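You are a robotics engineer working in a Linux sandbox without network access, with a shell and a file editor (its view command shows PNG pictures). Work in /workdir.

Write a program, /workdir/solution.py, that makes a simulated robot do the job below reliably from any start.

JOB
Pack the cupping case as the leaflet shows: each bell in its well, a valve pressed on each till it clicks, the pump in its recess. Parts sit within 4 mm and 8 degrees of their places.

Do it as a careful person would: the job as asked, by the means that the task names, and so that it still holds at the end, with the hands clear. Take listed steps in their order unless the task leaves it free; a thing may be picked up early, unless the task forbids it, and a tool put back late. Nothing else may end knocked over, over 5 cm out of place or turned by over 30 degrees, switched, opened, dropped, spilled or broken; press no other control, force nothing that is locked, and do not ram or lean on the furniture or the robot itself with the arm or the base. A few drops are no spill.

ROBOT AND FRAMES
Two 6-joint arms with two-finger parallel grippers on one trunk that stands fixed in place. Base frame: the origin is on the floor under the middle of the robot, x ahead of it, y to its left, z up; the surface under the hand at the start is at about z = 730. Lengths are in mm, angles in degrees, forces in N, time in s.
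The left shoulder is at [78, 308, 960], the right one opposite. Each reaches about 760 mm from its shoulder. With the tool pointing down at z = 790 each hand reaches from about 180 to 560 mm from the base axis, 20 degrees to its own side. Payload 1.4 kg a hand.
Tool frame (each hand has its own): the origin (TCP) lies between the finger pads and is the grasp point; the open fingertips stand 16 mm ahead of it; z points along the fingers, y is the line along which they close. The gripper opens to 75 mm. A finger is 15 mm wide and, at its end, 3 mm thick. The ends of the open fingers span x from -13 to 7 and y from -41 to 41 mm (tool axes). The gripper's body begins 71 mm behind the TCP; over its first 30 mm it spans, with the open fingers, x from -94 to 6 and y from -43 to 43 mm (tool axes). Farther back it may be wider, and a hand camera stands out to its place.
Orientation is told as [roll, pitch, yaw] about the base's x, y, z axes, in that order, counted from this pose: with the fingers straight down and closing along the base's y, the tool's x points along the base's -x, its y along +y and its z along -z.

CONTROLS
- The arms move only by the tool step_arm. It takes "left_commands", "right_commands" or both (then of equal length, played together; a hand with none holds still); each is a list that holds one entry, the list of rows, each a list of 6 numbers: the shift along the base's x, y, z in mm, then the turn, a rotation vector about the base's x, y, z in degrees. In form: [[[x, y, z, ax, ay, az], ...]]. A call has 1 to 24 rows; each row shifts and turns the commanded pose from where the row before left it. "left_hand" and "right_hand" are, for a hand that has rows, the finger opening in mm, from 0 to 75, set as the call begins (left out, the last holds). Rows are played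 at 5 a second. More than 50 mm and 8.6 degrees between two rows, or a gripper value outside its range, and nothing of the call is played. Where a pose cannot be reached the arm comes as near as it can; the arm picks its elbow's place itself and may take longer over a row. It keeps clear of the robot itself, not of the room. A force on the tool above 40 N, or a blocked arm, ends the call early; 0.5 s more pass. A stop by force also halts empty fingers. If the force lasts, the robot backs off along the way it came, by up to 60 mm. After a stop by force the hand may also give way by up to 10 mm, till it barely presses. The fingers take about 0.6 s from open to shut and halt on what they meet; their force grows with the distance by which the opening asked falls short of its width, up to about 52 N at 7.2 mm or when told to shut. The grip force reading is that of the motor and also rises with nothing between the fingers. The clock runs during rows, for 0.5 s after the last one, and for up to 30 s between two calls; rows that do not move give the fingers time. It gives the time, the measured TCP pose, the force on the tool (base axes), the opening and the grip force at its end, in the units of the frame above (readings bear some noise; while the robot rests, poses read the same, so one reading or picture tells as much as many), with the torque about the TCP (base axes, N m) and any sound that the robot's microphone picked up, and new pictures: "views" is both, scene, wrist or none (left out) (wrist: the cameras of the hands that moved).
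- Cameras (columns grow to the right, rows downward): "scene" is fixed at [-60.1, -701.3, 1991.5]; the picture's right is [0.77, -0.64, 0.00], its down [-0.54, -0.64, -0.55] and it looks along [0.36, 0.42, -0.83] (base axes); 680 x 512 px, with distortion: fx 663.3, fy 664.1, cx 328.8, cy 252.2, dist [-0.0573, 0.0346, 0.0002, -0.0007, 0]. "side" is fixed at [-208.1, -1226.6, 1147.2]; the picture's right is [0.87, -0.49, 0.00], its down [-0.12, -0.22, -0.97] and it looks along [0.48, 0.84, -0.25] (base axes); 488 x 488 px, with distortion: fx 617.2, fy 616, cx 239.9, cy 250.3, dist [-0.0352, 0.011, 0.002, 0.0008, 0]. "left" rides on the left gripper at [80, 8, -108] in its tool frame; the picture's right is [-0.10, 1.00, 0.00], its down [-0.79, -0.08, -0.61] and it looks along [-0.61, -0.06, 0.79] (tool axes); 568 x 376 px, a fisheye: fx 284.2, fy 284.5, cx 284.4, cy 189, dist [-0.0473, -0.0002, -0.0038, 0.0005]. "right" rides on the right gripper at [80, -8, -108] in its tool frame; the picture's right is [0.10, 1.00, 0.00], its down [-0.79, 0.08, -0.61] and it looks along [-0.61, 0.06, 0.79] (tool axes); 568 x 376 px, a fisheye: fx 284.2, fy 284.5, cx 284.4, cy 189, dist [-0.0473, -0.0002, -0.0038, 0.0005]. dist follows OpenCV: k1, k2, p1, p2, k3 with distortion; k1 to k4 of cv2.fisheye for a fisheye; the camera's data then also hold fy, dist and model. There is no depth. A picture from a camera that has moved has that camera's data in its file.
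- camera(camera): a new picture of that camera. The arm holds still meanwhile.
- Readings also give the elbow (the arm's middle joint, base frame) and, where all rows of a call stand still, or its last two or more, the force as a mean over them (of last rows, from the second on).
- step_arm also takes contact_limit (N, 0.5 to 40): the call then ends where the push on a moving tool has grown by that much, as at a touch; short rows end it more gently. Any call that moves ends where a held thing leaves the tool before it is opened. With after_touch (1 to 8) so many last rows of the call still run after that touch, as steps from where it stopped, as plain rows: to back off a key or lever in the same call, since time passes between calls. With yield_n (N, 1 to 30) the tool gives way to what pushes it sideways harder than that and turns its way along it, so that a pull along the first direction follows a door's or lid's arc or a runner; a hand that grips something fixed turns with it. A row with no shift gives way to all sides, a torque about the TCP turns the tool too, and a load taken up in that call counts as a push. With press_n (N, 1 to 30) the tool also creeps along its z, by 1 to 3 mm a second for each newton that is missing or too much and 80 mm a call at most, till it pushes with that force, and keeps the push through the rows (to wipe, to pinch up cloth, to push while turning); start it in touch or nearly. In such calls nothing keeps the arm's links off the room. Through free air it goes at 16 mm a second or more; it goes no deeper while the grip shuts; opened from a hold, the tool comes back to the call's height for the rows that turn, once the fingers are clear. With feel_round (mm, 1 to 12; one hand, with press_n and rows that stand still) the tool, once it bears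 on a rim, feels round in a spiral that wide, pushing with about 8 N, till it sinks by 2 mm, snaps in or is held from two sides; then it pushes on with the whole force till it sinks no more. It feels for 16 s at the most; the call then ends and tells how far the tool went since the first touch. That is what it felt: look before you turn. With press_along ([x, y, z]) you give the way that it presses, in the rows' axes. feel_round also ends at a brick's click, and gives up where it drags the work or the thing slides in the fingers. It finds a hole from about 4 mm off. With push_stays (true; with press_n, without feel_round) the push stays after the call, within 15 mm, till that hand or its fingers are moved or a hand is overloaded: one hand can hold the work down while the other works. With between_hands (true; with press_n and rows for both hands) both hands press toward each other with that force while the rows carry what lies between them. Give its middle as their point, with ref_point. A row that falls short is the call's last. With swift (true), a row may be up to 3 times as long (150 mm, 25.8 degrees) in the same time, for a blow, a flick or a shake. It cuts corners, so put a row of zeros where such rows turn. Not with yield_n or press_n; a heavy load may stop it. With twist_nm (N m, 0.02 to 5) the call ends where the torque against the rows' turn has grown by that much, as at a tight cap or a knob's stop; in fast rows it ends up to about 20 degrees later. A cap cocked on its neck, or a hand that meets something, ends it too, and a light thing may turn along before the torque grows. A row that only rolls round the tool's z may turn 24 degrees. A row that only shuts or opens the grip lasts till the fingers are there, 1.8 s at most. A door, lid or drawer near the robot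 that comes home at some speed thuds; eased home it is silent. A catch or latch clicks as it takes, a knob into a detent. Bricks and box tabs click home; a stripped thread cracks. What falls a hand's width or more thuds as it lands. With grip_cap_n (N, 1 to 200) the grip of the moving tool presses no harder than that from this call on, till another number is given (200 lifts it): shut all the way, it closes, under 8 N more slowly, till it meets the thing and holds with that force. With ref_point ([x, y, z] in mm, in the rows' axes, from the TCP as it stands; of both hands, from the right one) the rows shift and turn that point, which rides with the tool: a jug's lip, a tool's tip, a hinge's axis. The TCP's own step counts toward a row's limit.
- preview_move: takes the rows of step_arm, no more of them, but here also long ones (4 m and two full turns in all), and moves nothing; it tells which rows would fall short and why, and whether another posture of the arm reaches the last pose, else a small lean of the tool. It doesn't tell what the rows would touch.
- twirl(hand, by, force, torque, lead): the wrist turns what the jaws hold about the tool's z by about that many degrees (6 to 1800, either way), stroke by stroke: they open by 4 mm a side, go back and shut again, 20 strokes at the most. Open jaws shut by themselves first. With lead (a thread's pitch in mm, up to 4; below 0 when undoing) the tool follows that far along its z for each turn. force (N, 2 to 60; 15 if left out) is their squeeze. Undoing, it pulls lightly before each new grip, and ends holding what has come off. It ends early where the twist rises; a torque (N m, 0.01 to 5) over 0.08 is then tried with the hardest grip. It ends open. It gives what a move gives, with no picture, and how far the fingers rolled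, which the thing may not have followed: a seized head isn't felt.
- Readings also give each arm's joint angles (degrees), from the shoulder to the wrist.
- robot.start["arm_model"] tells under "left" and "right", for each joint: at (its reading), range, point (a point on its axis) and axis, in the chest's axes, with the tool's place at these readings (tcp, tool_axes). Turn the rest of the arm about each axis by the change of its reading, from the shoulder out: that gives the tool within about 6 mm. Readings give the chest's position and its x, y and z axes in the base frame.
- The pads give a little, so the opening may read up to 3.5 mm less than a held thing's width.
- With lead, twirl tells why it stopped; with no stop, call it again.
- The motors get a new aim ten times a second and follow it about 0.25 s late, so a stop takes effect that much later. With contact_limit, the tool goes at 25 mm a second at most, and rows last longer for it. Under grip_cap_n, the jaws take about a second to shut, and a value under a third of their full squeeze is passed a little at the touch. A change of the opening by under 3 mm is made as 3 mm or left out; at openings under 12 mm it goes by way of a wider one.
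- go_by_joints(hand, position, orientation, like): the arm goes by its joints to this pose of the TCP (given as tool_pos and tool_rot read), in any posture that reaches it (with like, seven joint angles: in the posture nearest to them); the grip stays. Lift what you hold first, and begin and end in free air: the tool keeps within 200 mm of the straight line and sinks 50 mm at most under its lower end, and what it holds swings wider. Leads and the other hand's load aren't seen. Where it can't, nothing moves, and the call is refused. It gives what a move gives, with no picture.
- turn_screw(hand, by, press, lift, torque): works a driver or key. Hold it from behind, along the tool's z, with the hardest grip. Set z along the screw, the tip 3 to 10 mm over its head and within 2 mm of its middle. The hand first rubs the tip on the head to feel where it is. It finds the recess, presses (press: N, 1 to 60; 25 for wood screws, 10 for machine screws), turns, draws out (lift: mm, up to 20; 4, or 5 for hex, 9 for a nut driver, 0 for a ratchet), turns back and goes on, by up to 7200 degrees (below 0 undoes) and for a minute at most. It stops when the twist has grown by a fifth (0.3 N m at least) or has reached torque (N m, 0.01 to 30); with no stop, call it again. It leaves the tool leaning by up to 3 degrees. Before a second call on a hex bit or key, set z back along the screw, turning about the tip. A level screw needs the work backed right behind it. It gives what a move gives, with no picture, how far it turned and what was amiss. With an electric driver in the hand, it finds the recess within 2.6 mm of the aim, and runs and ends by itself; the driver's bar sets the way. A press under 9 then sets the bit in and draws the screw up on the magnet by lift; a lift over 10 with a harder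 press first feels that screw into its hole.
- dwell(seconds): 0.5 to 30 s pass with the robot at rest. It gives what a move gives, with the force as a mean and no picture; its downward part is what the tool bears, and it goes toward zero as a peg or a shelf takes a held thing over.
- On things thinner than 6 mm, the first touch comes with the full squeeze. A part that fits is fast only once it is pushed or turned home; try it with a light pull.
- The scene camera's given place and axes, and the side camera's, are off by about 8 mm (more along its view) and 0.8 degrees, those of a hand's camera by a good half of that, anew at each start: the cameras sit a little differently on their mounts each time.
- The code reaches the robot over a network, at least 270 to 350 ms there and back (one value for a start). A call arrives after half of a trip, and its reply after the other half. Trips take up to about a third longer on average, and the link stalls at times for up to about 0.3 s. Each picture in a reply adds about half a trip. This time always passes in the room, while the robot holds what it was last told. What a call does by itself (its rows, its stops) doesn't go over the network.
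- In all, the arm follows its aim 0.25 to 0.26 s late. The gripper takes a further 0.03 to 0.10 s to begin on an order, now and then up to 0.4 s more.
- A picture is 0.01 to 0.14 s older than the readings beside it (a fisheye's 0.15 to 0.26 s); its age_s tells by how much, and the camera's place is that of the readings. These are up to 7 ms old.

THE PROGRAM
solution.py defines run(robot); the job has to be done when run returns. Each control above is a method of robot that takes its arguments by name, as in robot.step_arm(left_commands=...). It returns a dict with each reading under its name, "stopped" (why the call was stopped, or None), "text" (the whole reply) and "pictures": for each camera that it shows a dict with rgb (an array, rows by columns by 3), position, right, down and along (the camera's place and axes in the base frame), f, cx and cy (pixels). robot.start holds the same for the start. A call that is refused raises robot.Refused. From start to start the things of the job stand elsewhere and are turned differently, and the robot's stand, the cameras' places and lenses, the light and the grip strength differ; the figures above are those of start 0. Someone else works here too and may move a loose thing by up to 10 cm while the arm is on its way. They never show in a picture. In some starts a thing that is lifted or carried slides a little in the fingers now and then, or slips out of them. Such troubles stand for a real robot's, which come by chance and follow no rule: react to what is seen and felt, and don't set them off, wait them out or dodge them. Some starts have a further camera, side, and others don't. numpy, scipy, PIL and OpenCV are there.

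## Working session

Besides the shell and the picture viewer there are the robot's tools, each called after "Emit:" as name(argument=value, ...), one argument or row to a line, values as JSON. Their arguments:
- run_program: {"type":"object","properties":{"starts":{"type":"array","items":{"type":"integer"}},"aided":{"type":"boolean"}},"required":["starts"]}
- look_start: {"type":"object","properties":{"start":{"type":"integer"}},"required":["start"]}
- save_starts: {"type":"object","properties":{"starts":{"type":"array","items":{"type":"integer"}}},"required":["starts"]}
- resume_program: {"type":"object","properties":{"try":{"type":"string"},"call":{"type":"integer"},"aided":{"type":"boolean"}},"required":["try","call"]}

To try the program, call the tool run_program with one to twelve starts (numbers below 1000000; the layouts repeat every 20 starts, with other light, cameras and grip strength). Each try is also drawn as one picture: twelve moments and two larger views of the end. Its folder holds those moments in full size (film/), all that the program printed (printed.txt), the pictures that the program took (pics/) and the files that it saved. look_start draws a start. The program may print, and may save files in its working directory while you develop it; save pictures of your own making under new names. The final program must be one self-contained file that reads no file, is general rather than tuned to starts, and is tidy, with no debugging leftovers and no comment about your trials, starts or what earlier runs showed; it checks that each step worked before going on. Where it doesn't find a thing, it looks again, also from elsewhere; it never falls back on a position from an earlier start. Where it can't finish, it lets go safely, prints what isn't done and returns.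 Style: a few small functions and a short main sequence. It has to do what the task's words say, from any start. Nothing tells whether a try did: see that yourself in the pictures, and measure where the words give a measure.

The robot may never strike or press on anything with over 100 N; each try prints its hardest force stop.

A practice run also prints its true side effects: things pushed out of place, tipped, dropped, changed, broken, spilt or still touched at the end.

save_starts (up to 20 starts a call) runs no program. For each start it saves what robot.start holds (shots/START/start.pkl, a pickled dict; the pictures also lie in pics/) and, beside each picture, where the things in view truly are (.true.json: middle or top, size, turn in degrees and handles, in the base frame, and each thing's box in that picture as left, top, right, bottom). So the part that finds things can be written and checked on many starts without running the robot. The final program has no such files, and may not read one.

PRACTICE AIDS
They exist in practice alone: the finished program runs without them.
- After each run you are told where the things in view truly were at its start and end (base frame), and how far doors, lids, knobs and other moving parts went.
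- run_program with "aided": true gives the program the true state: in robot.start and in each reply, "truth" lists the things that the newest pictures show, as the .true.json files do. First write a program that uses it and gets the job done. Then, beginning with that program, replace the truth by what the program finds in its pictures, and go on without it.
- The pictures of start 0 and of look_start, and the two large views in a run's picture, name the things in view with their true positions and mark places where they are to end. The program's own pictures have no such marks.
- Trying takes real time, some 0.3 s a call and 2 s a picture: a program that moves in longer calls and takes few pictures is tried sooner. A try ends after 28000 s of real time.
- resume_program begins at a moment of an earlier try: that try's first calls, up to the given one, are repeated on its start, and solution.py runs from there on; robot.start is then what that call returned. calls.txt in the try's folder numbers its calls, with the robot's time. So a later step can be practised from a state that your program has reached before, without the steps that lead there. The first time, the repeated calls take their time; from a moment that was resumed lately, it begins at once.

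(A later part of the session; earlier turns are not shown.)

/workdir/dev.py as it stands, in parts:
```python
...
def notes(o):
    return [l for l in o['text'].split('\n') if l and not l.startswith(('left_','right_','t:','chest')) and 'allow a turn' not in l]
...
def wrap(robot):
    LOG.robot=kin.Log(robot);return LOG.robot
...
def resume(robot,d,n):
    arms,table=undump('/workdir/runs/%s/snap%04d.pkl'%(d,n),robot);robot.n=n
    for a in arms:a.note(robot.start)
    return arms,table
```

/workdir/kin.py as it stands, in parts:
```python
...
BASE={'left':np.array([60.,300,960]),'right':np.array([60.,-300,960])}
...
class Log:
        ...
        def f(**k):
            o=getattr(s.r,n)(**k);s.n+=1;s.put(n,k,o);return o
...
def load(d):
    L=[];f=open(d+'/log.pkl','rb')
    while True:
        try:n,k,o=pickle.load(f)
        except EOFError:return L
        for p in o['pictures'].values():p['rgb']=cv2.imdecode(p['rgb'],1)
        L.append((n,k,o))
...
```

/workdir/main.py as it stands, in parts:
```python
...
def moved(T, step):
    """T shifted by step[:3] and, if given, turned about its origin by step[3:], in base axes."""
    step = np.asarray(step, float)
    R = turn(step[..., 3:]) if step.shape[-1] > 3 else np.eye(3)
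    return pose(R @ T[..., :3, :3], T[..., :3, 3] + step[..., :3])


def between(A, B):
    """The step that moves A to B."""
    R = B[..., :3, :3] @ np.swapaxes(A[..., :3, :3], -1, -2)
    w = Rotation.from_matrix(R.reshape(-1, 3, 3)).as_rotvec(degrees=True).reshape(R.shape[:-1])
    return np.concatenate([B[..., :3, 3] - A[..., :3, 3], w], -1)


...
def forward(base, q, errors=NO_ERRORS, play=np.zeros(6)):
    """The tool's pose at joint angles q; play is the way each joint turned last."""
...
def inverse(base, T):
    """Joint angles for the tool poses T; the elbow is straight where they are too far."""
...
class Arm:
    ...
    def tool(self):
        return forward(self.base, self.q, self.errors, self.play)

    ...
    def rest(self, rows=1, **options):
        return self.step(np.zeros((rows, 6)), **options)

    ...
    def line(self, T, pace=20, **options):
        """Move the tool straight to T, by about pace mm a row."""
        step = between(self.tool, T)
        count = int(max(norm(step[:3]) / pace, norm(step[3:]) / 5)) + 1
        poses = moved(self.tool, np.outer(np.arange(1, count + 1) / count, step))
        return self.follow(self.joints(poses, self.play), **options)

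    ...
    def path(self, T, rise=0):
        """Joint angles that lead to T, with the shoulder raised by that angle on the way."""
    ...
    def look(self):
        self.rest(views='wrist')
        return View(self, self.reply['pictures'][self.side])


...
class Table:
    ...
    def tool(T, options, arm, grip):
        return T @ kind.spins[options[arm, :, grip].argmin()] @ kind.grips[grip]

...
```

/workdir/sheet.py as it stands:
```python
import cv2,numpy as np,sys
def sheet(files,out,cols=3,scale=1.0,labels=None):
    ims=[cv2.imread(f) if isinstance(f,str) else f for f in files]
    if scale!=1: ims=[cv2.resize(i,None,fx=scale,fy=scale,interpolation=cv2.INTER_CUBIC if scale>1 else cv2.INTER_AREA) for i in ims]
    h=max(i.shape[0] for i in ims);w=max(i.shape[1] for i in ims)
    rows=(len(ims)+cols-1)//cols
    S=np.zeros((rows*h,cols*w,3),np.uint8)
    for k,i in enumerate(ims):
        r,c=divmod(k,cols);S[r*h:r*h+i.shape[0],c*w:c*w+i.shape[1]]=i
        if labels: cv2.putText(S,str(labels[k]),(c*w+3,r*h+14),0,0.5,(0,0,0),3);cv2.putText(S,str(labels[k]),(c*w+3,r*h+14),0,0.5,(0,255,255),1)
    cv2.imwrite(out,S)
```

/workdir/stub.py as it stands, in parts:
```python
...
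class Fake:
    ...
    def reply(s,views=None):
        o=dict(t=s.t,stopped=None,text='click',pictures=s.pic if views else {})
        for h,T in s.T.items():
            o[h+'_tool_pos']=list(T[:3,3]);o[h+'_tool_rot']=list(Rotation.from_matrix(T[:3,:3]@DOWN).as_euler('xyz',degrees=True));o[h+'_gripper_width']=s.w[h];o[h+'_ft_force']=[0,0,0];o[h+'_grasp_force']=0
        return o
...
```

```bash
cd /workdir && cat src/p6*.py src/p7*.py src/p8*.py; cat dev.py solution.py
```

```text
# ---------------------------------------------------------------- planning

LIFT = 60 * Z  # from a grip up to where the hand looks at it
SLOP = 12  # how much wider than a part the fingers open


def finger_points(width):
    corners = np.array([[5, 0, -50], [5, 0, 16.8], [-7, 0, 16.8], [-48, 0, -34], [-65, 0, -45], [-91, 0, -54]])
    face = np.vstack([along(corners, 8)[0], corners[1:], [-1, 0, 16.8]])
    back = face + np.outer(np.interp(face[:, 2], [-53, -11, 16.8], [25, 7.6, 3]), Y)
    return np.vstack(both_fingers(np.vstack([face, back]), width))


# Points on the gripper's body, its camera and the wrist.
HAND = np.vstack([np.transpose(grid(np.linspace(-94, 6, 5), np.linspace(-43, 43, 5), [-58, -101])),
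                  np.transpose(grid([73, 103], [-19, 0, 19], [-97, -127])),
                  np.transpose(grid([25, 50], [-12, 12], [-105])), np.transpose(grid([-120], [-25, 25], [-145, -185])),
                  *[ring(35, z, 8) - 44 * X for z in (-140, -190, -240)]])


def room(table, arm, q, width, but):
    """How far the hand stays from everything at the joint angles q; the fingers may near the floor."""
    true, read = forward(arm.base, q, arm.errors), forward(arm.base, q)
    fingers, hand = apply(true, finger_points(width)), apply(true, HAND)
    things, floors = table.obstacles(but) + OWN_BODY, table.floors
    return np.min([gap(fingers, things).min(1), 8 * gap(fingers, floors).min(1),
                   gap(hand, things + floors).min(1) - 3, gap(apply(read, HAND), OWN_BODY).min(1)], 0)


def grip_costs(table, arm, kind, T, but):
    """How awkward it is to hold a part at the pose T, by spin and grip; infinite where it cannot be."""
    tools = T @ kind.spins[:, None] @ kind.grips
    tilt, roll = np.degrees([np.arccos(np.clip(-tools[..., 2, 2], -1, 1)), np.arcsin(abs(tools[..., 2, 1]) * .999)])
    costs, usable = np.full(tilt.shape, np.inf), (tilt < 54) & (roll < 25)
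    for lift in 0 * Z, LIFT:
        q = inverse(arm.base, moved(tools, lift))
        usable &= ((q > JOINT_LOW - 8) & (q < JOINT_HIGH + 8)).all(-1)
    for width in set(kind.widths):
        chosen = usable & (kind.widths == width)
        if chosen.any():
            q, high = arm.joints(moved(tools[chosen], [[0 * Z], [LIFT]]))
            margin = np.min([q - JOINT_LOW, JOINT_HIGH - q, high - JOINT_LOW + 6, JOINT_HIGH - high], (0, 2))
            free = room(table, arm, q, min(75, width + SLOP), but)
            cost = ((tilt[chosen] / 30)**2 + (roll[chosen] / 8)**2 + (q[:, 4] / 45)**2 + (q[:, 5] / 90)**2
                    + (np.maximum(12 - margin, 0) / 6)**2 + (np.maximum(9 - free, 0) / 3)**2
                    + 20 * np.maximum(1.5 - free, 0))
            costs[chosen] = np.where((margin > 0) & (free > -2), cost, np.inf)
    return costs


def free_places(table, kind):
    """Roomy places on and between the trays where a part can be set down for a new grip."""
    points = plane(TABLE + 5, 10).reshape(-1, 3)
    corners = np.vstack([apply(tray, np.c_[np.transpose(grid([-.5, .5], [-.5, .5])) * TRAY_SIZE, [0] * 4])
                         for tray in table.trays])
    borders = ConvexHull(corners[:, :2]).equations
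    inside = -(points[:, :2] @ borders[:, :2].T + borders[:, 2]).max(1)
    radius = norm(kind.corners - kind.middle * Z, axis=1).max()
    space = np.minimum(inside + 15, gap(points, table.obstacles() + table.floors[-1:], radius + 50))
    wishes = [[300, 0], *[[x, y * side] for x, y in ((300, 200), (420, 200), (350, 330)) for side in (1, -1)]]
    best = {np.argmax(space - .3 * norm(points[:, :2] - wish, axis=1)) for wish in wishes}
    return [points[k] for k in best if space[k] > radius + 8]


# One carry: the tool's pose in the part's frame, and the part's pose when it is let go.
Leg = namedtuple('Leg', 'cost arm part grip width end final')


def plan(table, arms, parts, goal, hosts=()):
    """The first leg of the easiest way to bring one of the parts, all of a kind, to the goal."""
    kind = parts[0].kind

    def costs(T, but):
        return np.array([grip_costs(table, arm, kind, T, but) for arm in arms])

    def tool(T, options, arm, grip):
        return T @ kind.spins[options[arm, :, grip].argmin()] @ kind.grips[grip]

    tilts = norm(between(kind.grips[:, None], kind.grips)[..., 3:], axis=-1)
    letting_go = np.where(tilts <= kind.slack + .1, (tilts / 12)**2, np.inf) + 6
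    sources = [costs(part.pose, [part]) for part in parts]
    ends = [(goal, kind.care * costs(goal @ pose(p=kind.drop * goal[2, :3]), hosts))]
    for attitudes in [], UPRIGHT[:kind.slack], lying(np.arange(0, 360, 45)):
        stops = [T for place in free_places(table, kind) for T in table.resting(kind, attitudes, place)
                 ] if len(attitudes) else []
        ends += [(T, costs(T, [])) for T in stops]
        here = np.array([options.min(1) for _, options in ends])
        onward = np.full(here.shape, np.inf)  # by end, arm and grip: the cost from the release on
        onward[0] = here[0]
        for _ in range(3):
            ahead = (here + onward.min(0)).min((1, 2))
            onward[1:] = ((here[..., None, :] + letting_go).min(-1) + ahead[:, None, None])[1:]
        totals = np.array([options.min(1) + onward for options in sources])
        if totals.min() < 14:
            break
    if np.isinf(totals.min()):
        return None
    source, end, arm, grip = np.unravel_index(totals.argmin(), totals.shape)
    held = tool(np.eye(4), sources[source], arm, grip)
    release = (here[end, arm] + letting_go[grip]).argmin() if end else grip
    return Leg(totals.min(), arms[arm], parts[source], held, kind.widths[grip],
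               tool(*ends[end], arm, release) @ inv(held), end == 0)


# ---------------------------------------------------------------- looking round

# Heading, reach, height and lean of a hand that surveys the table; it waits at the first.
POSTS = [(-35, 230, 960, 0), (-28, 400, 950, 8), (0, 400, 950, 8), (30, 400, 950, 8), (40, 250, 960, 0),
         (0, 210, 960, 0)]
# Place (as seen from the arm), height, heading, lean and roll of a hand that views the case.
CASE_POSTS = [(-40, 60, 860, -50, 0, 0), (-20, 0, 850, -80, 20, 0), (-60, -60, 860, -20, 25, 12),
              (0, 0, 850, 0, 10, -12), (-20, -60, 860, 50, 0, 0), (-20, 0, 850, 80, -20, 0)]


def case_posts(arm, case):
    """Poses from which the arm sees the case, with its joints at many different angles."""
    toward = case[:3, 3] - arm.base
    bearing = np.degrees(np.arctan2(toward[1], toward[0]))
    for ahead, aside, height, heading, lean, roll in CASE_POSTS:
        places = [[ahead - back, aside, height - FOAM] for back in range(0, 300, 10)]
        poses = aim(case[:3, 3] + places @ turn(Z, bearing).T, bearing + heading, lean, roll)
        q = inverse(arm.base, poses)
        yield from poses[((q > JOINT_LOW + 5) & (q < JOINT_HIGH - 5)).all(1)][:1]


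def visit(arm, poses):
    """Look from each of the poses, then go back to wait."""
    views = []
    for T in poses:
        arm.follow(arm.path(T), opening=75)
        views.append(arm.look())
    arm.follow(arm.path(arm.post(*POSTS[0])))
    return views


def balance_white(arm, views, case):
    """Take the case's foam as white."""
    foam = apply(case, np.transpose(grid([-70, 0, 70], [37, -36], 0)))
    colours = np.vstack([np.transpose([sample(np.where(view.clear, channel, np.nan), view.project(foam))
                                       for channel in np.moveaxis(view.picture['rgb'], 2, 0)]) for view in views])
    arm.white = np.nanmedian(colours / colours.mean(1, keepdims=True), 0)


def measure_arms(arms):
    """Calibrate the arms and their cameras; returns the case's pose and the views taken."""
    for arm in arms:
        visit(arm, [])
    views = {arm: visit(arm, [arm.post(*post) for post in POSTS]) for arm in arms}
    sightings = []
    for arm in arms:
        find_mount(arm, views[arm])
        for view in views[arm]:
            view.settle()
        sightings += [(view, found) for view in views[arm][3:] if (found := search_case(view))]
    if not sightings:
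        raise Unfinished('the case was not found')
    case = max(sightings, key=lambda sighting: sighting[1].matched)[1].pose
    for arm in arms:
        close = visit(arm, case_posts(arm, case))
        sightings += [(view, found) for view in close if (found := search_case(view))]
        views[arm] += close
    case = calibrate(arms, sightings)
    for arm in arms:
        for view in views[arm]:
            view.settle()
        balance_white(arm, views[arm], case)
    return case, [view for arm in arms for view in views[arm]]


# ---------------------------------------------------------------- handling a part

class Mishap(Exception):
    """Something is not where it was thought to be."""


def expect(condition, trouble):
    if not condition:
        raise Mishap(trouble)


def travel(table, arm, T, part=None, held=None, **options):
    """Take the hand, and the part that it holds, to T high enough to clear everything."""
    def tightest(path):
        q = along([arm.q, *path], 1)[0]
        free = room(table, arm, q, max(arm.width, options.get('opening', 0)), [part])
        if part:
            load = apply(forward(arm.base, q, arm.errors) @ held, part.kind.corners[::3])
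            free = np.minimum(free, gap(load, table.obstacles([part]) + OWN_BODY).min(1))
        return min(0, (free - min(14, free[0] - 1, free[-1] - 1)).min())

    return arm.follow(max([arm.path(T, rise) for rise in (0, 5, 10, 16, 24, 34)], key=tightest), **options)


def holds(arm, leg):
    return -4.5 < arm.width - leg.width < 2.5


def pick(table, leg):
    """Look at the part from close by and lift it; False if it stands otherwise than was thought."""
    arm, part = leg.arm, leg.part
    expect(travel(table, arm, moved(part.pose @ leg.grip, LIFT), opening=leg.width + SLOP), 'the way was blocked')
    view = arm.look()
    found = fit(view, part.kind.edges, part.pose, RESTING, (12, 8, 5, 3, 2))
    change = between(part.pose, found.pose)
    LOG('pick', part.kind.name, arm.side, round(leg.cost), found.matched, round(found.share, 2), change[[0, 1, 2, 5]], view=view, parts=[(part.kind, found.pose)])  # DEV
    if found.share < .45:
        table.look_near(part, view)
        return False
    part.pose = found.pose
    if norm(change[:3]) > 12 or abs(change[5]) > 20:
        return False
    T = part.pose @ leg.grip
    arm.line(moved(T, .7 * LIFT))
    arm.place(T[:3, 3] + 15 * Z, 2, tries=2)
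    arm.place(T[:3, 3], 1.2, tries=3)
    LOG('  at', between(T, arm.tool))  # DEV
    expect(norm(between(arm.tool, T)[:3]) < 5, f'the fingers did not get round a {part.kind.name}')
    arm.rest(2, opening=0, grip_cap_n=part.kind.squeeze)
    LOG('  shut', arm.width, between(T, arm.tool), arm=arm)  # DEV
    expect(holds(arm, leg), f'the grip on a {part.kind.name} failed')
    arm.line(moved(arm.tool, LIFT))
    return True


def carry(table, leg):
    """Bring the part over its place; returns a view from there and the part's pose in the hand."""
    arm, part, held = leg.arm, leg.part, inv(leg.grip)
    arrived = holds(arm, leg) and travel(table, arm, moved(leg.end @ leg.grip, LIFT), part, held)
    view = arm.look()
    expect(arrived and holds(arm, leg), f'a {part.kind.name} was lost on the way')
    axes = np.kron(np.eye(2), view.tool[:3, :3]) * [2, .5, 2, .4, .5, .4]
    found = fit(view, part.kind.edges, view.tool @ held, axes @ axes.T, (12, 8, 5, 3, 2))
    LOG('  held', found.matched, round(found.share, 2), between(held, inv(view.tool) @ found.pose), view=view, parts=[(part.kind, found.pose)])  # DEV
    part.pose = found.pose
    return view, inv(view.tool) @ found.pose


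def let_go(arm, leg):
    arm.rest(2, opening=leg.width + SLOP)
    arm.line(moved(arm.tool, LIFT))


def set_down(table, leg, view, held):
    """Put the part on the floor for a new grip."""
    arm, kind = leg.arm, leg.part.kind
    place = apply(leg.end, [kind.middle * Z])[0]
    T = table.resting(kind, (arm.tool @ held)[:3, :3], place)
    arm.place(T[:3, 3] + 12 * Z, 4, held[:3, 3], tries=1)
    arm.place(T[:3, 3], 1.2, held[:3, 3], tries=2)
    T = arm.tool @ held
    LOG('  down', T[:3, 2], apply(T, kind.corners)[:, 2].min() - table.floor(place), arm=arm)  # DEV
    let_go(arm, leg)
    axis = T[:3, 2]
    R = np.eye(3) if axis[2] > .7 else lying(np.degrees(np.arctan2(axis[1], axis[0])))
    leg.part.pose = table.resting(kind, R, T[:3, 3], 0)


def line_up(arm, held, goal, height, tolerance):
    """Hold the part in line with its goal, at that height over it."""
    T = arm.tool @ held
    R = Rotation.align_vectors([goal[:3, 2]], [T[:3, 2]])[0].as_matrix() @ T[:3, :3]
    arm.line(pose(R, goal[:3, 3] + (height + 12) * Z) @ inv(held))
    arm.place(goal[:3, 3] + height * Z, tolerance, held[:3, 3], tries=5)
    LOG('  lined', between(pose(R, goal[:3, 3] + height * Z), arm.tool @ held))  # DEV


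def height_over(arm, held, goal):
    return (arm.tool @ held)[2, 3] - goal[2, 3]


def seat_bell(table, leg, view, held, seat):
    arm = leg.arm
    goal = table.sight_case(view) @ seat
    line_up(arm, held, goal, FOAM - TRAY + 4, .7)
    arm.line(moved(arm.tool, -16 * Z), pace=4)
    LOG('  in', (arm.tool @ held)[:3, 3] - goal[:3, 3], arm=arm)  # DEV
    if height_over(arm, held, goal) > 14:
        arm.line(moved(arm.tool, 10 * Z))
        arm.rest(2, press_n=5, feel_round=5, press_along=[0, 0, -1])
        LOG('  felt', (arm.tool @ held)[:3, 3] - goal[:3, 3], arm=arm)  # DEV
    arm.line(moved(arm.tool, -height_over(arm, held, goal) * Z), pace=4)
    LOG('  seated', (arm.tool @ held)[:3, 3] - goal[:3, 3], arm=arm)  # DEV
    let_go(arm, leg)
    leg.part.pose, leg.part.packed = table.case @ seat, True


def press_valve(table, leg, view, held, seat):
    arm = leg.arm
    host = min(table.parts, key=lambda part: norm(part.middle - (table.case @ seat)[:3, 3] + 26 * Z))
    T = table.sight_case(view) @ seat @ pose(p=-SOCKET * Z)
    found = fit(view.without([leg.part]), host.kind.sunk_edges, T, [1.5, 1.5, .7, .3, .3, .1])
    LOG('  host', found.matched, round(found.share, 2), between(T, found.pose), view=view, parts=[(host.kind, found.pose)])  # DEV
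    goal = found.pose @ pose(p=SOCKET * Z)
    line_up(arm, held, goal, 64 - SOCKET + 3, .7)
    for k in range(14):
        arm.step([[0, 0, -2 - (k > 3) * 2, 0, 0, 0]])
        LOG('  press', k, between(goal, arm.tool @ held)[:5], arm=arm)  # DEV
        if 'click' in arm.reply['text']:
            break
    arm.step([[0, 0, max(0, 4 * k - 4 - 11), 0, 0, 0]])
    LOG('  eased', between(goal, arm.tool @ held)[:5], arm=arm)  # DEV
    let_go(arm, leg)
    leg.part.pose, leg.part.packed = table.case @ seat, True


def lay_pump(table, leg, view, held, seat):
    arm = leg.arm
    goal = table.sight_case(view) @ seat
    line_up(arm, held, goal, 24, 1)
    arm.line(moved(arm.tool, (PUMP.drop - height_over(arm, held, goal)) * Z), pace=4)
    LOG('  in', (arm.tool @ held)[:3, 3] - goal[:3, 3], arm=arm)  # DEV
    let_go(arm, leg)
    leg.part.pose, leg.part.packed = table.case @ seat, True


# ---------------------------------------------------------------- the job

SOCKET = 56  # the height of a pressed-on valve's rim over its bell's lip
# What goes where in the case's frame, in the leaflet's order, and how it is put there.
STEPS = [*[(BELLS[size], pose(p=centre + (TRAY - FOAM) * Z), seat_bell) for size, centre in WELLS],
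         *[(VALVE, pose(p=centre + (TRAY - FOAM + SOCKET) * Z), press_valve) for _, centre in WELLS],
         (PUMP, pose(lying(0), [0, -72, TRAY + 16 - FOAM]), lay_pump)]


def wait(table, arm):
    T = arm.post(*POSTS[0])
    if norm(between(arm.tool, T)[:3]) > 20:
        travel(table, arm, T)


def pack(table, arms, kind, seat, put):
    """Bring a part of the kind to its seat, with new grips on the way where it takes them."""
    goal = table.case @ seat
    hosts = [part for part in table.parts if part.packed and norm(part.pose[:2, 3] - goal[:2, 3]) < 8]
    for _ in range(8):
        leg = plan(table, arms, [part for part in table.parts if part.kind is kind and not part.packed], goal, hosts)
        expect(leg, f'no {kind.name} is within reach')
        for arm in arms:
            if arm is not leg.arm:
                wait(table, arm)
        if pick(table, leg):
            view, held = carry(table, leg)
            if leg.final:
                return put(table, leg, view, held, seat)
            set_down(table, leg, view, held)
import sys; sys.path.insert(0,'/workdir')
import main
from main import *
import kin,pickle,glob,time,os
np.set_printoptions(precision=2,suppress=True,linewidth=200)
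def notes(o):
    return [l for l in o['text'].split('\n') if l and not l.startswith(('left_','right_','t:','chest')) and 'allow a turn' not in l]
def say(a,m=''):
    o,h=a.reply,a.side
    print(m,o['t'],a.tool[:3,3],'F',o[h+'_ft_force'],'w',o[h+'_gripper_width'],o[h+'_grasp_force'],notes(o))
KINDS={k.name:k for k in (*BELLS.values(),VALVE,PUMP)}
class P(pickle.Pickler):
    def persistent_id(s,o):
        if isinstance(o,Kind):return o.name
        if isinstance(o,kin.Log):return 'robot'
def dump(o,f):P(open(f,'wb')).dump(o)
def undump(f,robot=None):
    class U(pickle.Unpickler):
        def persistent_load(s,n):return KINDS.get(n,robot)
    return U(open(f,'rb')).load()

class Logger:
    n=0;f=None
    def __call__(s,*a,view=None,parts=(),case=None,arm=None):
        if s.f is None:s.f=open('trace.txt','w')
        x=''
        if view is not None:
            im=cv2.resize(view.picture['rgb'][...,::-1],None,fx=2,fy=2,interpolation=cv2.INTER_CUBIC)
            P=[apply(T,e.points) for k,T in parts for e in k.edges((inv(T)@view.pose)[:3,3])]+[apply(case,e.points) for e in case_edges() if case is not None]
            for u in view.project(np.vstack(P)) if P else []:cv2.circle(im,tuple(np.int32(((u*2+.5)*16).clip(-1e6,1e6)).tolist()),14,(0,0,255),-1,cv2.LINE_AA,4)
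            s.n+=1;cv2.imwrite('o%03d.jpg'%s.n,im);x='[o%03d]'%s.n
            v=copy(view);v.arm=copy(view.arm);v.arm.reply=None
            for c in 'clear','maps','hues':v.__dict__.pop(c,None)
            dump((v,parts,case),'o%03d.pkl'%s.n)
        if arm is not None:x='F%s %s'%(arm.reply[arm.side+'_ft_force'],' | '.join(notes(arm.reply)))
        print('#%d'%s.robot.n,*[np.round(v,1) if isinstance(v,np.ndarray) else round(v,2) if isinstance(v,float) else v for v in a],x,file=s.f,flush=True)
main.LOG=LOG=Logger()
def wrap(robot):
    LOG.robot=kin.Log(robot);return LOG.robot
def snap(arms,table):
    for a in arms:a.reply=dict(a.reply,pictures={})
    dump((arms,table),'snap%04d.pkl'%LOG.robot.n);LOG('SNAP')
def resume(robot,d,n):
    arms,table=undump('/workdir/runs/%s/snap%04d.pkl'%(d,n),robot);robot.n=n
    for a in arms:a.note(robot.start)
    return arms,table
import sys; sys.path.insert(0,'/workdir')
from dev import *
def run(robot):
    robot=wrap(robot)
    arms=[Arm(robot,h) for h in ('left','right')]
    case,views=measure_arms(arms)
    t=Table(case,views);t.search(views)
    try:
      for step in STEPS[:11]:
        snap(arms,t)
        pack(t,arms,*step)
    except Exception as e:
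        import traceback;print(traceback.format_exc()[-400:])
```

```bash
cd /workdir && cat kin.py stub.py ov.py t6.py; ls runs; ls runs/012_start6 | head -80; cat runs/012_start6/trace.txt | tail -70
```

```text
import numpy as np, cv2, pickle
from scipy.spatial.transform import Rotation as Rot
np.set_printoptions(precision=2,suppress=True,linewidth=170)
DOWN=np.diag([-1.,1.,-1.])
inv=np.linalg.inv
def rpy(r,p,y): return Rot.from_euler('xyz',[r,p,y],degrees=True).as_matrix()@DOWN
def pose(R,p):
    T=np.eye(4);T[:3,:3]=R;T[:3,3]=p;return T
def rv(v): return Rot.from_rotvec(np.asarray(v,float),degrees=True).as_matrix()
def se3(v): return pose(rv(v[3:]),v[:3])
def log6(T): return np.r_[T[:3,3],Rot.from_matrix(T[:3,:3]).as_rotvec(degrees=True)]
BASE={'left':np.array([60.,300,960]),'right':np.array([60.,-300,960])}
OFF=np.array([[0,0,0],[20,0,0],[0,0,264],[245,0,60],[0,0,-74],[0,0,0],[-44,0,-166.3]])
AX=np.eye(3)[[2,1,1,1,0,2]]
LO=np.array([-140,-88,-88,-178,-88,-118.]);HI=np.array([140,118,85,-2,88,118.])
def frames(h,a):
    T=pose(np.eye(3),BASE[h]);F=[]
    for k in range(6):
        T=T@pose(rv(AX[k]*a[k]),OFF[k]);F.append(T)
    F.append(T@pose(DOWN,OFF[6]));return F
def fk(h,a): return frames(h,a)[-1]
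def ik(h,T):
    M=T[:3,:3]@DOWN;W=T[:3,3]-M@OFF[6]-BASE[h]
    a1=np.arctan2(W[1],W[0]);M=rv([0,0,-np.degrees(a1)])@M
    a5=-np.arcsin(M[1,2]);f=np.arctan2(M[0,2],M[2,2]);a6=np.arctan2(M[1,0],M[1,1])
    r=np.hypot(W[0],W[1])-20+74*np.sin(f);z=W[2]+74*np.cos(f)
    l1,l2=264,np.hypot(245,60);d=np.hypot(r,z)
    c=(d*d-l1*l1-l2*l2)/(2*l1*l2)
    if abs(c)>1: return None
    e=np.arccos(c);a2=np.arctan2(r,z)-np.arctan2(l2*np.sin(e),l1+l2*c);a3=e-np.arctan2(245,60)
    return np.degrees([a1,a2,a3,f-a2-a3,a5,a6])
def ok(h,T,m=3):
    a=ik(h,T)
    return a is not None and (a>LO+m).all() and (a<HI-m).all() and a[2]>-76.2+18
def tool(o,h): return pose(rpy(*o[h+'_tool_rot']),o[h+'_tool_pos'])
def lean(p,yaw,pitch,roll=0):
    return pose(rv([0,0,yaw])@rv([0,-pitch,0])@rv([roll,0,0])@DOWN,p)
def campose(pic):
    R=np.array([pic['right'],pic['down'],pic['along']],float).T
    u,_,v=np.linalg.svd(R);return pose(u@v,pic['position'])
class Log:
    def __init__(s,robot):
        s.n=0;s.r=robot;s.start=robot.start;s.Refused=robot.Refused;s.f=open('log.pkl','wb');s.put('start',{},robot.start)
    def put(s,n,k,o):
        o=dict(o);o['pictures']={c:dict(p,rgb=cv2.imencode('.png',p['rgb'])[1]) for c,p in (o.get('pictures') or {}).items()}
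        pickle.dump((n,k,o),s.f);s.f.flush()
    def __getattr__(s,n):
        def f(**k):
            o=getattr(s.r,n)(**k);s.n+=1;s.put(n,k,o);return o
        return f
def load(d):
    L=[];f=open(d+'/log.pkl','rb')
    while True:
        try:n,k,o=pickle.load(f)
        except EOFError:return L
        for p in o['pictures'].values():p['rgb']=cv2.imdecode(p['rgb'],1)
        L.append((n,k,o))
class Arm:
    def __init__(s,robot,h):
        s.r=robot;s.h=h;s.o=robot.start;s.T=tool(s.o,h)
    def path(s,Ts,settle=2,hand=None,**k):
        rows=[];P=s.T
        for T in Ts:
            rows.append(list(np.r_[T[:3,3]-P[:3,3],Rot.from_matrix(T[:3,:3]@P[:3,:3].T).as_rotvec(degrees=True)]));P=T
        rows+=[[0.]*6]*settle
        while rows:
            a={s.h+'_commands':[rows[:24]]};rows=rows[24:]
            if hand is not None:a[s.h+'_hand']=hand
            kk=dict(k)
            if rows: kk.pop('views',None)
            s.o=s.r.step_arm(**a,**kk);s.T=tool(s.o,s.h)
            if s.o['stopped']: print('STOPPED',s.o['stopped']);break
        return s.o
    def go(s,T,step=35,**k):
        a,b=ik(s.h,s.T),ik(s.h,T)
        for n in range(1,99):
            Ts=[s.T]+[fk(s.h,a+(b-a)*(i+1)/n) for i in range(n)]
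            if all(np.linalg.norm(d[:3])<step and np.linalg.norm(d[3:])<8 for d in (log6(inv(A)@B) for A,B in zip(Ts,Ts[1:]))):break
        return s.path(Ts[1:],**k)
    def line(s,T,step=20,**k):
        d=T[:3,3]-s.T[:3,3];w=Rot.from_matrix(T[:3,:3]@s.T[:3,:3].T).as_rotvec(degrees=True)
        n=int(max(1,np.ceil(np.linalg.norm(d)/step),np.ceil(np.linalg.norm(w)/6)))
        return s.path([pose(rv(w*(i+1)/n)@s.T[:3,:3],s.T[:3,3]+d*(i+1)/n) for i in range(n)],**k)
    def say(s,m=''):
        o,h=s.o,s.h;print(m,o['t'],o[h+'_tool_pos'],o[h+'_tool_rot'],'F',o[h+'_ft_force'],'w',o[h+'_gripper_width'],o[h+'_grasp_force'],o['stopped'],[l for l in o['text'].split('\n') if not l.startswith(('left_','right_','t:','chest')) and 'allow a turn' not in l])
"""smoke test: exact kinematics, fits that agree"""
from dev import *
import tempfile
class Fake:
    Refused=KeyError
    def __init__(s,arms,views):
        s.T={a.side:forward(a.base,a.q) for a in arms};s.w={a.side:75 for a in arms};s.pic={v.arm.side:v.picture for v in views};s.t=0;s.start=s.reply();s.arms=arms
    def reply(s,views=None):
        o=dict(t=s.t,stopped=None,text='click',pictures=s.pic if views else {})
        for h,T in s.T.items():
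            o[h+'_tool_pos']=list(T[:3,3]);o[h+'_tool_rot']=list(Rotation.from_matrix(T[:3,:3]@DOWN).as_euler('xyz',degrees=True));o[h+'_gripper_width']=s.w[h];o[h+'_ft_force']=[0,0,0];o[h+'_grasp_force']=0
        return o
    def step_arm(s,views=None,**k):
        for h in s.T:
            for r in k.get(h+'_commands',[[]])[0]:
                assert norm(r[:3])<50 and norm(r[3:])<8.6,r
                s.T[h]=moved(s.T[h],r);s.t+=.2
            if h+'_hand' in k:s.w[h]=k[h+'_hand'] or s.w[h]-12
        s.t+=.85;return s.reply(views)
def setup(s,d='009'):
    arms,W,V=undump(f'/workdir/runs/{d}_start{s}/setup.pkl');os.chdir(tempfile.mkdtemp())
    r=wrap(Fake(arms,V))
    for a in arms:a.robot=r
    main.fit=lambda view,edges,T,*a:(edges((inv(T)@view.pose)[:3,3]),Fit(T,np.eye(6),100,100))[1]
    return r,arms,W
if __name__=='__main__':
    r,arms,t=setup(int(sys.argv[1]))
    for step in STEPS:
        snap(arms,t);pack(t,arms,*step)
    print(r.r.t,r.n);os.system('tail -12 trace.txt; rm -r $PWD')
import sys,cv2
from sheet import sheet
# ov.py run n... [crop]
ims=[]
for a in sys.argv[1:]:
    if not a.isdigit():d=a;continue
    ims.append(cv2.imread('runs/%s/o%03d.jpg'%(d,int(a)))[60:660,268:868])
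sheet(ims,'v/a.png',3,.8)
from dev import *
def goals(W):
    return [(BELLS[s],W.case@pose(p=c+(TRAY-FOAM)*Z)) for s,c in WELLS]
for d in sorted(glob.glob('runs/009*'))[int(sys.argv[1])::2]:
    arms,W,V=undump(d+'/setup.pkl');t0=time.time();out=[];hosts=[]
    def pack(kind,goal,host=None):
        o=''
        for n in range(5):
            leg=plan(W,arms,[p for p in W.parts if p.kind is kind and not p.packed],goal,host)
            if not leg:out.append(o+'NONE');return
            lean=lambda T:int(np.degrees(np.arcsin(-T[2,0])))
            o+='%s%.0f(%d,%d)'%(leg.arm.side[0],leg.cost,lean(leg.part.pose@leg.grip),lean(leg.end@leg.grip))
            if leg.final:leg.part.pose=leg.end;leg.part.packed=True;out.append(o);return leg.part
            z=leg.end[:3,2];R=np.eye(3) if z[2]>.8 else lying(np.degrees(np.arctan2(z[1],z[0])))
            leg.part.pose=W.resting(kind,R,apply(leg.end,[kind.middle*Z])[0])
        out.append(o+'LOOP')
    hosts=[pack(*g) for g in goals(W)]
    for h in filter(None,hosts):pack(VALVE,h.pose@pose(p=56*Z),h)
    pack(PUMP,W.case@pose(lying(0),[0,-72,-4]))
    print(d[9:],round(time.time()-t0),' '.join(out))
002_start1
003_start0
004_start0
004_start16
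004_start9
005_start1
005_start12
005_start7
006_start13
006_start14
006_start17
006_start2
006_start5
006_start8
007_start0
007_start2
008_start17
009_start0
009_start1
009_start10
009_start11
009_start12
009_start3
009_start4
009_start6
009_start7
009_start9
010_start0
010_start6
011_start0
011_start6
012_start0
012_start6
012_start9
calls.txt
film
film.png
log.pkl
o001.jpg
o001.pkl
o002.jpg
o002.pkl
o003.jpg
o003.pkl
o004.jpg
o004.pkl
o005.jpg
o005.pkl
o006.jpg
o006.pkl
o007.jpg
o007.pkl
o008.jpg
o008.pkl
o009.jpg
o009.pkl
o010.jpg
o010.pkl
o011.jpg
o011.pkl
o012.jpg
o012.pkl
o013.jpg
o013.pkl
o014.jpg
o014.pkl
o015.jpg
o015.pkl
o016.jpg
o016.pkl
o017.jpg
o017.pkl
o018.jpg
o018.pkl
o019.jpg
o019.pkl
o020.jpg
o020.pkl
o021.jpg
o021.pkl
o022.jpg
o022.pkl
o023.jpg
o023.pkl
o024.jpg
o024.pkl
o025.jpg
o025.pkl
o026.jpg
o026.pkl
o027.jpg
o027.pkl
o028.jpg
o028.pkl
o029.jpg
o029.pkl
o030.jpg
o030.pkl
o031.jpg
o031.pkl
o032.jpg
o032.pkl
o033.jpg
o033.pkl
o034.jpg
o034.pkl
o035.jpg
o035.pkl
o036.jpg
o036.pkl
o037.jpg
o037.pkl
o038.jpg
o038.pkl
#251   press 1 [-1.2 -0.4  9.3  0.2  0.1] F[-1.0, 0.1, 1.2] 
#252   press 2 [-0.1 -0.7  9.3 -0.2  0.2] F[0.0, 0.5, 0.5] 
#253   press 3 [ 0.2 -1.   7.7 -0.2  0.2] F[6.4, -1.4, 1.0] 
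#254   press 4 [-0.1 -0.2  3.1 -0.2  0.2] F[1.7, -1.1, 0.2] 
#255   press 5 [-0.5 -0.2  0.5 -0.3  0.2] F[-0.5, -0.4, 2.6] 
#256   press 6 [-0.3 -0.2  0.2 -0.3  0.2] F[0.4, -0.2, 2.7] 
#257   press 7 [ 0.3 -0.7  0.  -0.6  0.1] F[1.5, 0.4, 5.5] 
#258   press 8 [ 0.6 -0.6 -0.1 -0.7  0.1] F[-0.4, -0.8, 4.8] 
#259   press 9 [ 0.8 -1.2  0.1 -0.9  0.1] F[7.0, -1.7, 8.1] 
#260   press 10 [ 0.9 -1.2 -0.8 -0.9  0.1] F[4.8, -1.1, 10.5] 
#261   press 11 [ 1.2 -1.  -0.7 -1.   0.1] F[4.2, -1.5, 10.0] 
#262   press 12 [ 1.2 -1.  -1.  -1.   0.1] F[-2.2, 0.4, 11.2] 
#263   press 13 [ 1.1 -1.6 -1.3 -1.2  0.1] F[3.1, -1.4, 13.2] 
#264   eased [-3.   1.   0.7  0.3  0.2] F[-3.5, -0.4, -0.9] 
#266 SNAP 
#269 pick valve right 15 75 0.93 [ 0.9  0.  -0.1  1. ] [o032]
#274   at [ 2.   0.1 -0.5  0.2  0.8 -0.1] 
#275   shut 16.0 [ 1.   0.5 -1.4  0.2  0.8 -0. ] F[0.4, 0.1, -0.5] 
#278   held 44 0.83 [ 1.4  0.  -0.6 -0.  -0.2  0. ] [o033]
#280   down [0.1 0.2 1. ] 0.72 F[0.0, -0.9, 1.8] 
#285 pick valve left 3 68 0.99 [5.7 2.9 0.3 0.8] [o034]
#290   at [ 0.4  0.2 -0.2  0.2 -0.2 -0.4] 
#291   shut 15.7 [-0.  -0.7 -0.3  0.1 -0.1 -0.5] F[-0.8, -0.2, 0.9] 
#294   held 38 0.97 [ 0.3 -0.   1.5  0.1  0.  -0. ] [o035]
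#294   case 22 0.85 [-1.7 -2.7  0.2 -0.   0.   0.2] [0.6 0.3 0.9] [o036]
#294   host 35 0.4 [-0.4  0.3 -0.2 -0.2  0.2  0. ] [o037]
#300   lined [-0.4  0.   0.9  0.4  0.4 -0. ] 
#301   press 0 [ 0.5 -0.5 11.4  0.7  0.2] F[-3.0, 1.2, 0.2] 
#302   press 1 [-0.4 -0.6  8.1  0.8  0.2] F[-9.6, 5.3, -0.7] 
#303   press 2 [-0.3 -0.2  6.9  0.7  0.2] F[0.5, -0.5, 0.2] 
#304   press 3 [-0.2 -0.6  6.2  0.7  0.2] F[6.5, -3.3, 0.8] 
#305   press 4 [0.2 0.2 2.9 0.6 0.2] F[5.0, -1.6, 1.8] 
#306   press 5 [ 0.7 -0.1  0.4  0.6  0.2] F[-9.2, 5.4, 2.4] 
#307   press 6 [ 0.5 -0.5  0.5  0.5  0.2] F[2.3, -1.3, 3.1] 
#308   press 7 [ 0.9 -0.3  0.4  0.1  0.2] F[7.5, -2.7, 4.4] 
#309   press 8 [ 1.  -0.3 -0.   0.1  0.1] F[1.4, -1.5, 6.4] 
#310   press 9 [ 1.1 -0.7 -0.3 -0.   0.1] F[3.0, -1.1, 6.6] 
#311   press 10 [ 1.6 -0.6 -0.4 -0.1  0.1] F[1.8, -0.6, 8.0] 
#312   press 11 [ 2.  -0.8 -0.8 -0.2  0.1] F[1.2, -0.7, 9.0] 
#313   press 12 [ 2.3 -1.3 -0.7 -0.7  0.1] F[1.6, 0.8, 10.3] 
#314   press 13 [ 2.7 -1.4 -0.9 -1.   0.1] F[2.0, -1.2, 11.2] 
#315   eased [-1.1  0.5  5.9  0.5  0.1] F[-6.4, 2.8, -1.6] 
#317 SNAP 
#320 pick valve right 16 71 1.0 [-4.4  2.   0.  -2.9] [o038]
#325   at [ 0.9  0.7  0.   0.5 -0.8  0.9] 
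#326   shut 16.1 [ 0.1  1.3 -0.1  0.6 -0.6  1.1] F[-1.4, 0.8, 1.6] 
#329   held 25 1.0 [ 1.6  0.2 -2.   0.  -0.1  0. ] [o039]
#332   down [-0.   0.3  1. ] 0.64 F[-2.0, 1.0, 1.4] 
#336 pick valve right 3 70 0.97 [ 2.6 -0.4  0.2 -0.3] [o040]
#339   at [-0.3  0.2 -0.6 -0.1 -0.5  0.5] 
#340   shut 16.0 [ 0.1 -0.6 -0.6 -0.3 -0.8  0.3] F[2.4, -0.1, -0.6] 
#343   held 32 0.8 [-0.   0.1 -1.   0.   0.1 -0. ] [o041]
#343   case 51 0.81 [-2.8 -0.9 -0.1 -0.  -0.   0.7] [0.2 0.7 0.6] [o042]
#343   host 31 0.34 [ 1.2 -0.8  0.1  0.   0.1  0. ] [o043]
#349   lined [-0.4 -0.2 -1.8 -0.5  0.3  0.1] 
#350   press 0 [-0.4 -0.5  9.   0.1  0.6] F[0.0, 0.7, 0.4] 
#351   press 1 [-0.7 -0.7  6.1  0.1  0.6] F[3.2, 1.6, 0.7] 
#352   press 2 [-0.9 -0.6  5.3  0.1  0.6] F[1.4, 0.1, 1.3] 
#353   press 3 [-1.2 -0.7  4.4  0.1  0.6] F[1.8, -0.4, 1.2] 
#354   press 4 [-0.3 -0.4  3.1 -0.   0.4] F[1.2, 0.8, 1.2] 
#355   press 5 [ 0.  -0.4 -0.8 -0.1  0.3] F[-0.4, -0.6, 0.9] 
#356   press 6 [ 1.2  0.7 -0.8 -0.2 -0.1] F[-0.2, -1.1, 2.4] 
#357   press 7 [ 1.5  0.7 -1.3 -0.1 -0.2] F[1.0, 0.9, 5.3] 
#358   press 8 [ 1.7  1.  -1.6 -0.3 -0.3] F[1.7, 1.1, 5.9] 
#359   press 9 [ 1.8  0.9 -2.2 -0.3 -0.4] F[2.3, 1.7, 6.7] 
#360   press 10 [ 2.   0.9 -2.7 -0.2 -0.4] F[-2.1, -1.4, 9.7] 
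#361   press 11 [ 2.   1.4 -3.2 -0.3 -0.5] F[-0.4, -0.5, 9.5] 
#362   press 12 [ 2.2  1.6 -3.5 -0.4 -0.9] F[0.1, 0.9, 10.5] 
#363   press 13 [ 2.2  1.6 -4.1 -0.4 -0.9] F[-2.0, -1.1, 12.1] 
#364   eased [-3.3 -1.   0.3  0.4  0.3] F[-6.4, -4.3, -0.6] 
```

View /workdir/start0/pics/000_scene.png

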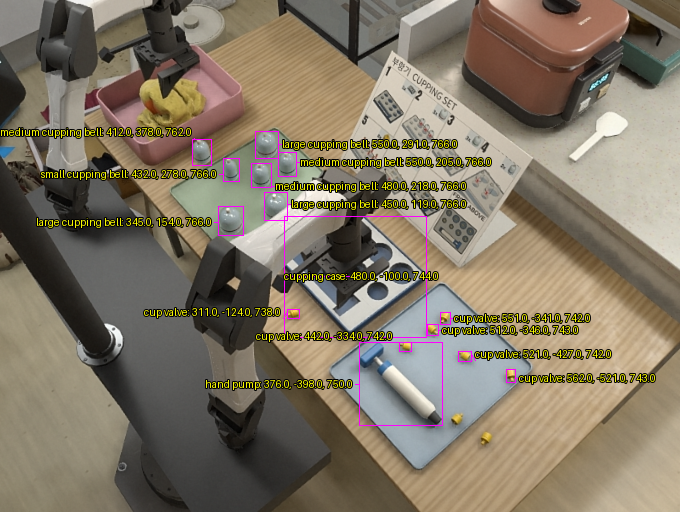

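```bash
cd /workdir && cat > solution.py <<'E'
import sys; sys.path.insert(0,'/workdir')
from dev import *
def run(robot):
    robot=wrap(robot)
    arms,t=resume(robot,'012_start6',266)
    a=arms[0];T0=a.tool
    def s(m):
        o=a.reply;print(m,o['t'],between(T0,a.tool).round(1),o['left_ft_force'],o['left_gripper_width'],notes(o))
    print([k for k in robot.start if not k.startswith(('left','right'))])
    for n in 10,18,26,30:
        a.rest(12,press_n=n,press_along=[0,0,-1]);s(n)
        a.rest(2);s(' after')
    print(a.reply['text'][-400:])
    a.rest(2,opening=30);s('open')
    a.line(moved(a.tool,30*Z));v=a.look();LOG('v',view=v)
E
```

```text
(no output)
```

Emit:
resume_program(
  try="012_start6",
  call=306,
  aided=true,
)

```text
start 6: the program ran to its end; ended at 569 s after 11 calls; force stops 1, the hardest at 57 N; side effects: none; picture: runs/013_start6/film.png
truly, at the start (base frame, mm): cupping case middle [446.0, 98.0, 744.0], turned -88.0 degrees; medium cupping bell middle [367.0, 382.0, 766.0], turned 162.0 degrees; large cupping bell middle [375.0, 467.0, 766.0], turned 34.0 degrees; large cupping bell middle [500.0, 491.0, 766.0], turned 0.0 degrees; large cupping bell middle [386.0, 301.0, 766.0], turned -155.0 degrees; small cupping bell middle [538.0, 410.0, 766.0], turned 96.0 degrees; small cupping bell middle [426.0, 565.0, 762.0], turned 169.0 degrees; medium cupping bell middle [475.0, 384.0, 766.0], turned -105.0 degrees; medium cupping bell middle [282.0, 420.0, 766.0], turned -168.0 degrees; hand pump middle [315.0, -206.0, 750.0], turned 86.0 degrees; cup valve middle [510.0, -115.0, 745.0], turned 0.0 degrees; cup valve middle [488.0, -196.0, 742.0], turned -128.0 degrees; cup valve middle [489.0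, -313.0, 743.0], turned 90.0 degrees; cup valve middle [479.0, -274.0, 743.0], turned -153.0 degrees; cup valve middle [463.0, -118.0, 742.0], turned 77.0 degrees; cup valve middle [391.0, -187.0, 743.0], turned 125.0 degrees
truly, at the end (base frame, mm): cupping case middle [480.0, 78.0, 744.0], turned -88.0 degrees; medium cupping bell middle [484.0, 43.0, 767.0], turned 108.0 degrees; large cupping bell middle [556.0, -24.0, 767.0], turned -51.0 degrees; large cupping bell middle [555.0, 45.0, 767.0], turned -56.0 degrees; large cupping bell middle [550.0, 116.0, 767.0], turned -178.0 degrees; small cupping bell middle [479.0, 183.0, 767.0], turned 16.0 degrees; small cupping bell middle [482.0, 113.0, 767.0], turned 175.0 degrees; medium cupping bell middle [486.0, -27.0, 767.0], turned -165.0 degrees; medium cupping bell middle [539.0, 176.0, 773.0], turned 133.0 degrees; hand pump middle [315.0, -206.0, 750.0], turned 86.0 degrees; cup valve middle [510.0, -115.0, 745.0], turned 0.0 degrees; cup valve middle [488.0, -196.0, 743.0], turned -128.0 degrees; cup valve middle [489.0, -313.0, 743.0], turned 90.0 degrees; cup valve middle [479.0, -274.0, 743.0], turned -153.0 degrees; cup valve middle [463.0, -118.0, 743.0], turned 77.0 degrees; cup valve middle [391.0, -187.0, 743.0], turned 125.0 degrees
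['stopped', 'text', 't', 'chest position', 'chest axes', 'truth', 'pictures', 'arm_model']
10 549.9 [ 0.6 -1.2 -0.7 -0.3 -0.6  0. ] [2.1, -1.1, 10.5] 15.7 []
 after 551.2 [ 0.9 -1.4 -0.7 -0.3 -0.7  0. ] [1.6, -0.5, 8.9] 15.7 []
18 554.4 [ 2.1 -2.1 -1.7 -0.6 -1.3  0. ] [-2.9, 2.5, 16.6] 15.7 []
 after 555.7 [ 2.1 -2.1 -1.6 -0.6 -1.3  0. ] [-3.1, 1.3, 15.1] 15.7 []
26 559.0 [ 2.5 -2.3 -4.  -0.7 -1.4 -0. ] [-8.0, 4.1, 24.9] 15.7 ['heard: snap']
 after 560.2 [ 2.6 -2.4 -3.9 -0.7 -1.3 -0. ] [-6.9, 3.1, 24.5] 15.7 []
30 563.5 [ 34.5 -20.5  -6.2  -4.7  -8.4  -0.1] [-10.1, 4.6, 25.8] 15.7 []
 after 564.8 [ 34.6 -20.5  -6.1  -4.7  -8.4  -0.1] [-7.9, 5.0, 25.7] 15.7 []
8, 0.0]
right_mean force: [1.07, -0.49, 0.54]
right_ft_torque: [0.01, 0.02, 0.03]
right_gripper_width: 29.0
right_grasp_force: 0.1
right_joint angles: [-31.8, 1.1, 0.0, 106.1, 67.3, 89.1, -0.3]
right_elbow: [80.8, -313.0, 1224.2]
left joints allow a turn about the tool's z of: [120.0, -120.0]
chest position: [-0.5, -0.1, 960.0]
chest axes: [[1.0, 0.0, 0.0006], [0.0, 1.0, 0.0], [-0.0006, 0.0, 1.0]]
open 565.9 [ 38.4 -21.9  -6.8  -5.4  -9.    0.1] [5.4, -3.8, 3.8] 27.2 ['stops so far: 1, the hardest at 57 N', 'stopped in row 1 (left hand): the force on the tool passed its limit at 57 N (the readings are from after the stop); the commanded pose is now the measured one']
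```

```bash
cd /workdir && cat > t12.py <<'E'
from dev import *
def jac(base,q):
    return between(forward(base,q),forward(base,q+.01*np.eye(6)))*100
for d in sys.argv[1:]:
  L=kin.load('runs/'+d)
  for h in 'left','right':
    base=kin.BASE[h];C=kin.tool(L[0][2],h);D=[];Tq=[]
    for n,k,o in L[1:]:
        for r in k.get(h+'_commands',[[]])[0]:C=moved(C,r)
        T=kin.tool(o,h)
        if (o['stopped'] and h+'_commands' in k) or k.get('press_n'):
            if h+'_commands' in k:break
        if h+'_commands' not in k:continue
        q=inverse(base,T);qc=inverse(base,C)
        D.append(qc-q);Tq.append(jac(base,q)@np.r_[np.array(o[h+'_ft_force'])*.0573,o[h+'_ft_torque']])
    D=np.array(D);Tq=np.array(Tq)
    out=[]
    for j in range(6):
        p=np.polyfit(D[:,j],-Tq[:,j],1);out.append('%.2f(r%.2f sd%.2f)'%(p[0],np.corrcoef(D[:,j],-Tq[:,j])[0,1],D[:,j].std()))
    print(d,h,len(D),*out)
E
python3 t12.py 012_start6 012_start9 012_start0 011_start6; python3 - <<'E'
import cv2,sys
sys.path.insert(0,'/workdir')
from sheet import sheet
sheet([cv2.imread('/workdir/runs/012_start6/o%03d.jpg'%n) for n in (36,37,42,43)],'/workdir/v/a.png',2,.7)
E
```

```text
012_start6 left 103 0.38(r0.24 sd0.16) 0.46(r0.26 sd0.40) 0.89(r0.41 sd0.54) -0.57(r-0.24 sd0.37) -0.10(r-0.18 sd0.16) 0.17(r0.48 sd0.23)
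012_start6 right 111 0.45(r0.20 sd0.18) 1.26(r0.61 sd0.63) 1.27(r0.60 sd0.64) -0.37(r-0.36 sd0.86) -0.00(r-0.01 sd0.26) 0.21(r0.37 sd0.22)
012_start9 left 164 0.56(r0.28 sd0.14) -0.02(r-0.01 sd0.43) 1.09(r0.39 sd0.47) -0.76(r-0.26 sd0.36) -0.09(r-0.16 sd0.18) 0.10(r0.24 sd0.23)
012_start9 right 27 0.64(r0.50 sd0.22) -0.49(r-0.40 sd0.40) 2.25(r0.62 sd0.35) -1.36(r-0.36 sd0.25) -0.33(r-0.56 sd0.18) 0.03(r0.11 sd0.25)
012_start0 left 29 0.26(r0.26 sd0.27) -0.50(r-0.37 sd0.56) 1.16(r0.59 sd0.75) -0.87(r-0.36 sd0.48) -0.01(r-0.01 sd0.31) 0.40(r0.62 sd0.21)
012_start0 right 46 0.45(r0.34 sd0.19) -0.37(r-0.21 sd0.43) 1.34(r0.56 sd0.62) -0.57(r-0.23 sd0.47) -0.06(r-0.13 sd0.23) 0.17(r0.31 sd0.19)
011_start6 left 46 0.19(r0.19 sd0.23) 0.21(r0.75 sd3.08) 0.07(r0.14 sd2.22) 0.06(r0.33 sd5.04) 0.04(r0.09 sd0.23) 0.10(r0.39 sd0.29)
011_start6 right 28 0.65(r0.28 sd0.19) -0.63(r-0.35 sd0.46) 1.10(r0.33 sd0.54) -0.92(r-0.47 sd0.74) -0.02(r-0.06 sd0.27) 0.10(r0.16 sd0.30)
```

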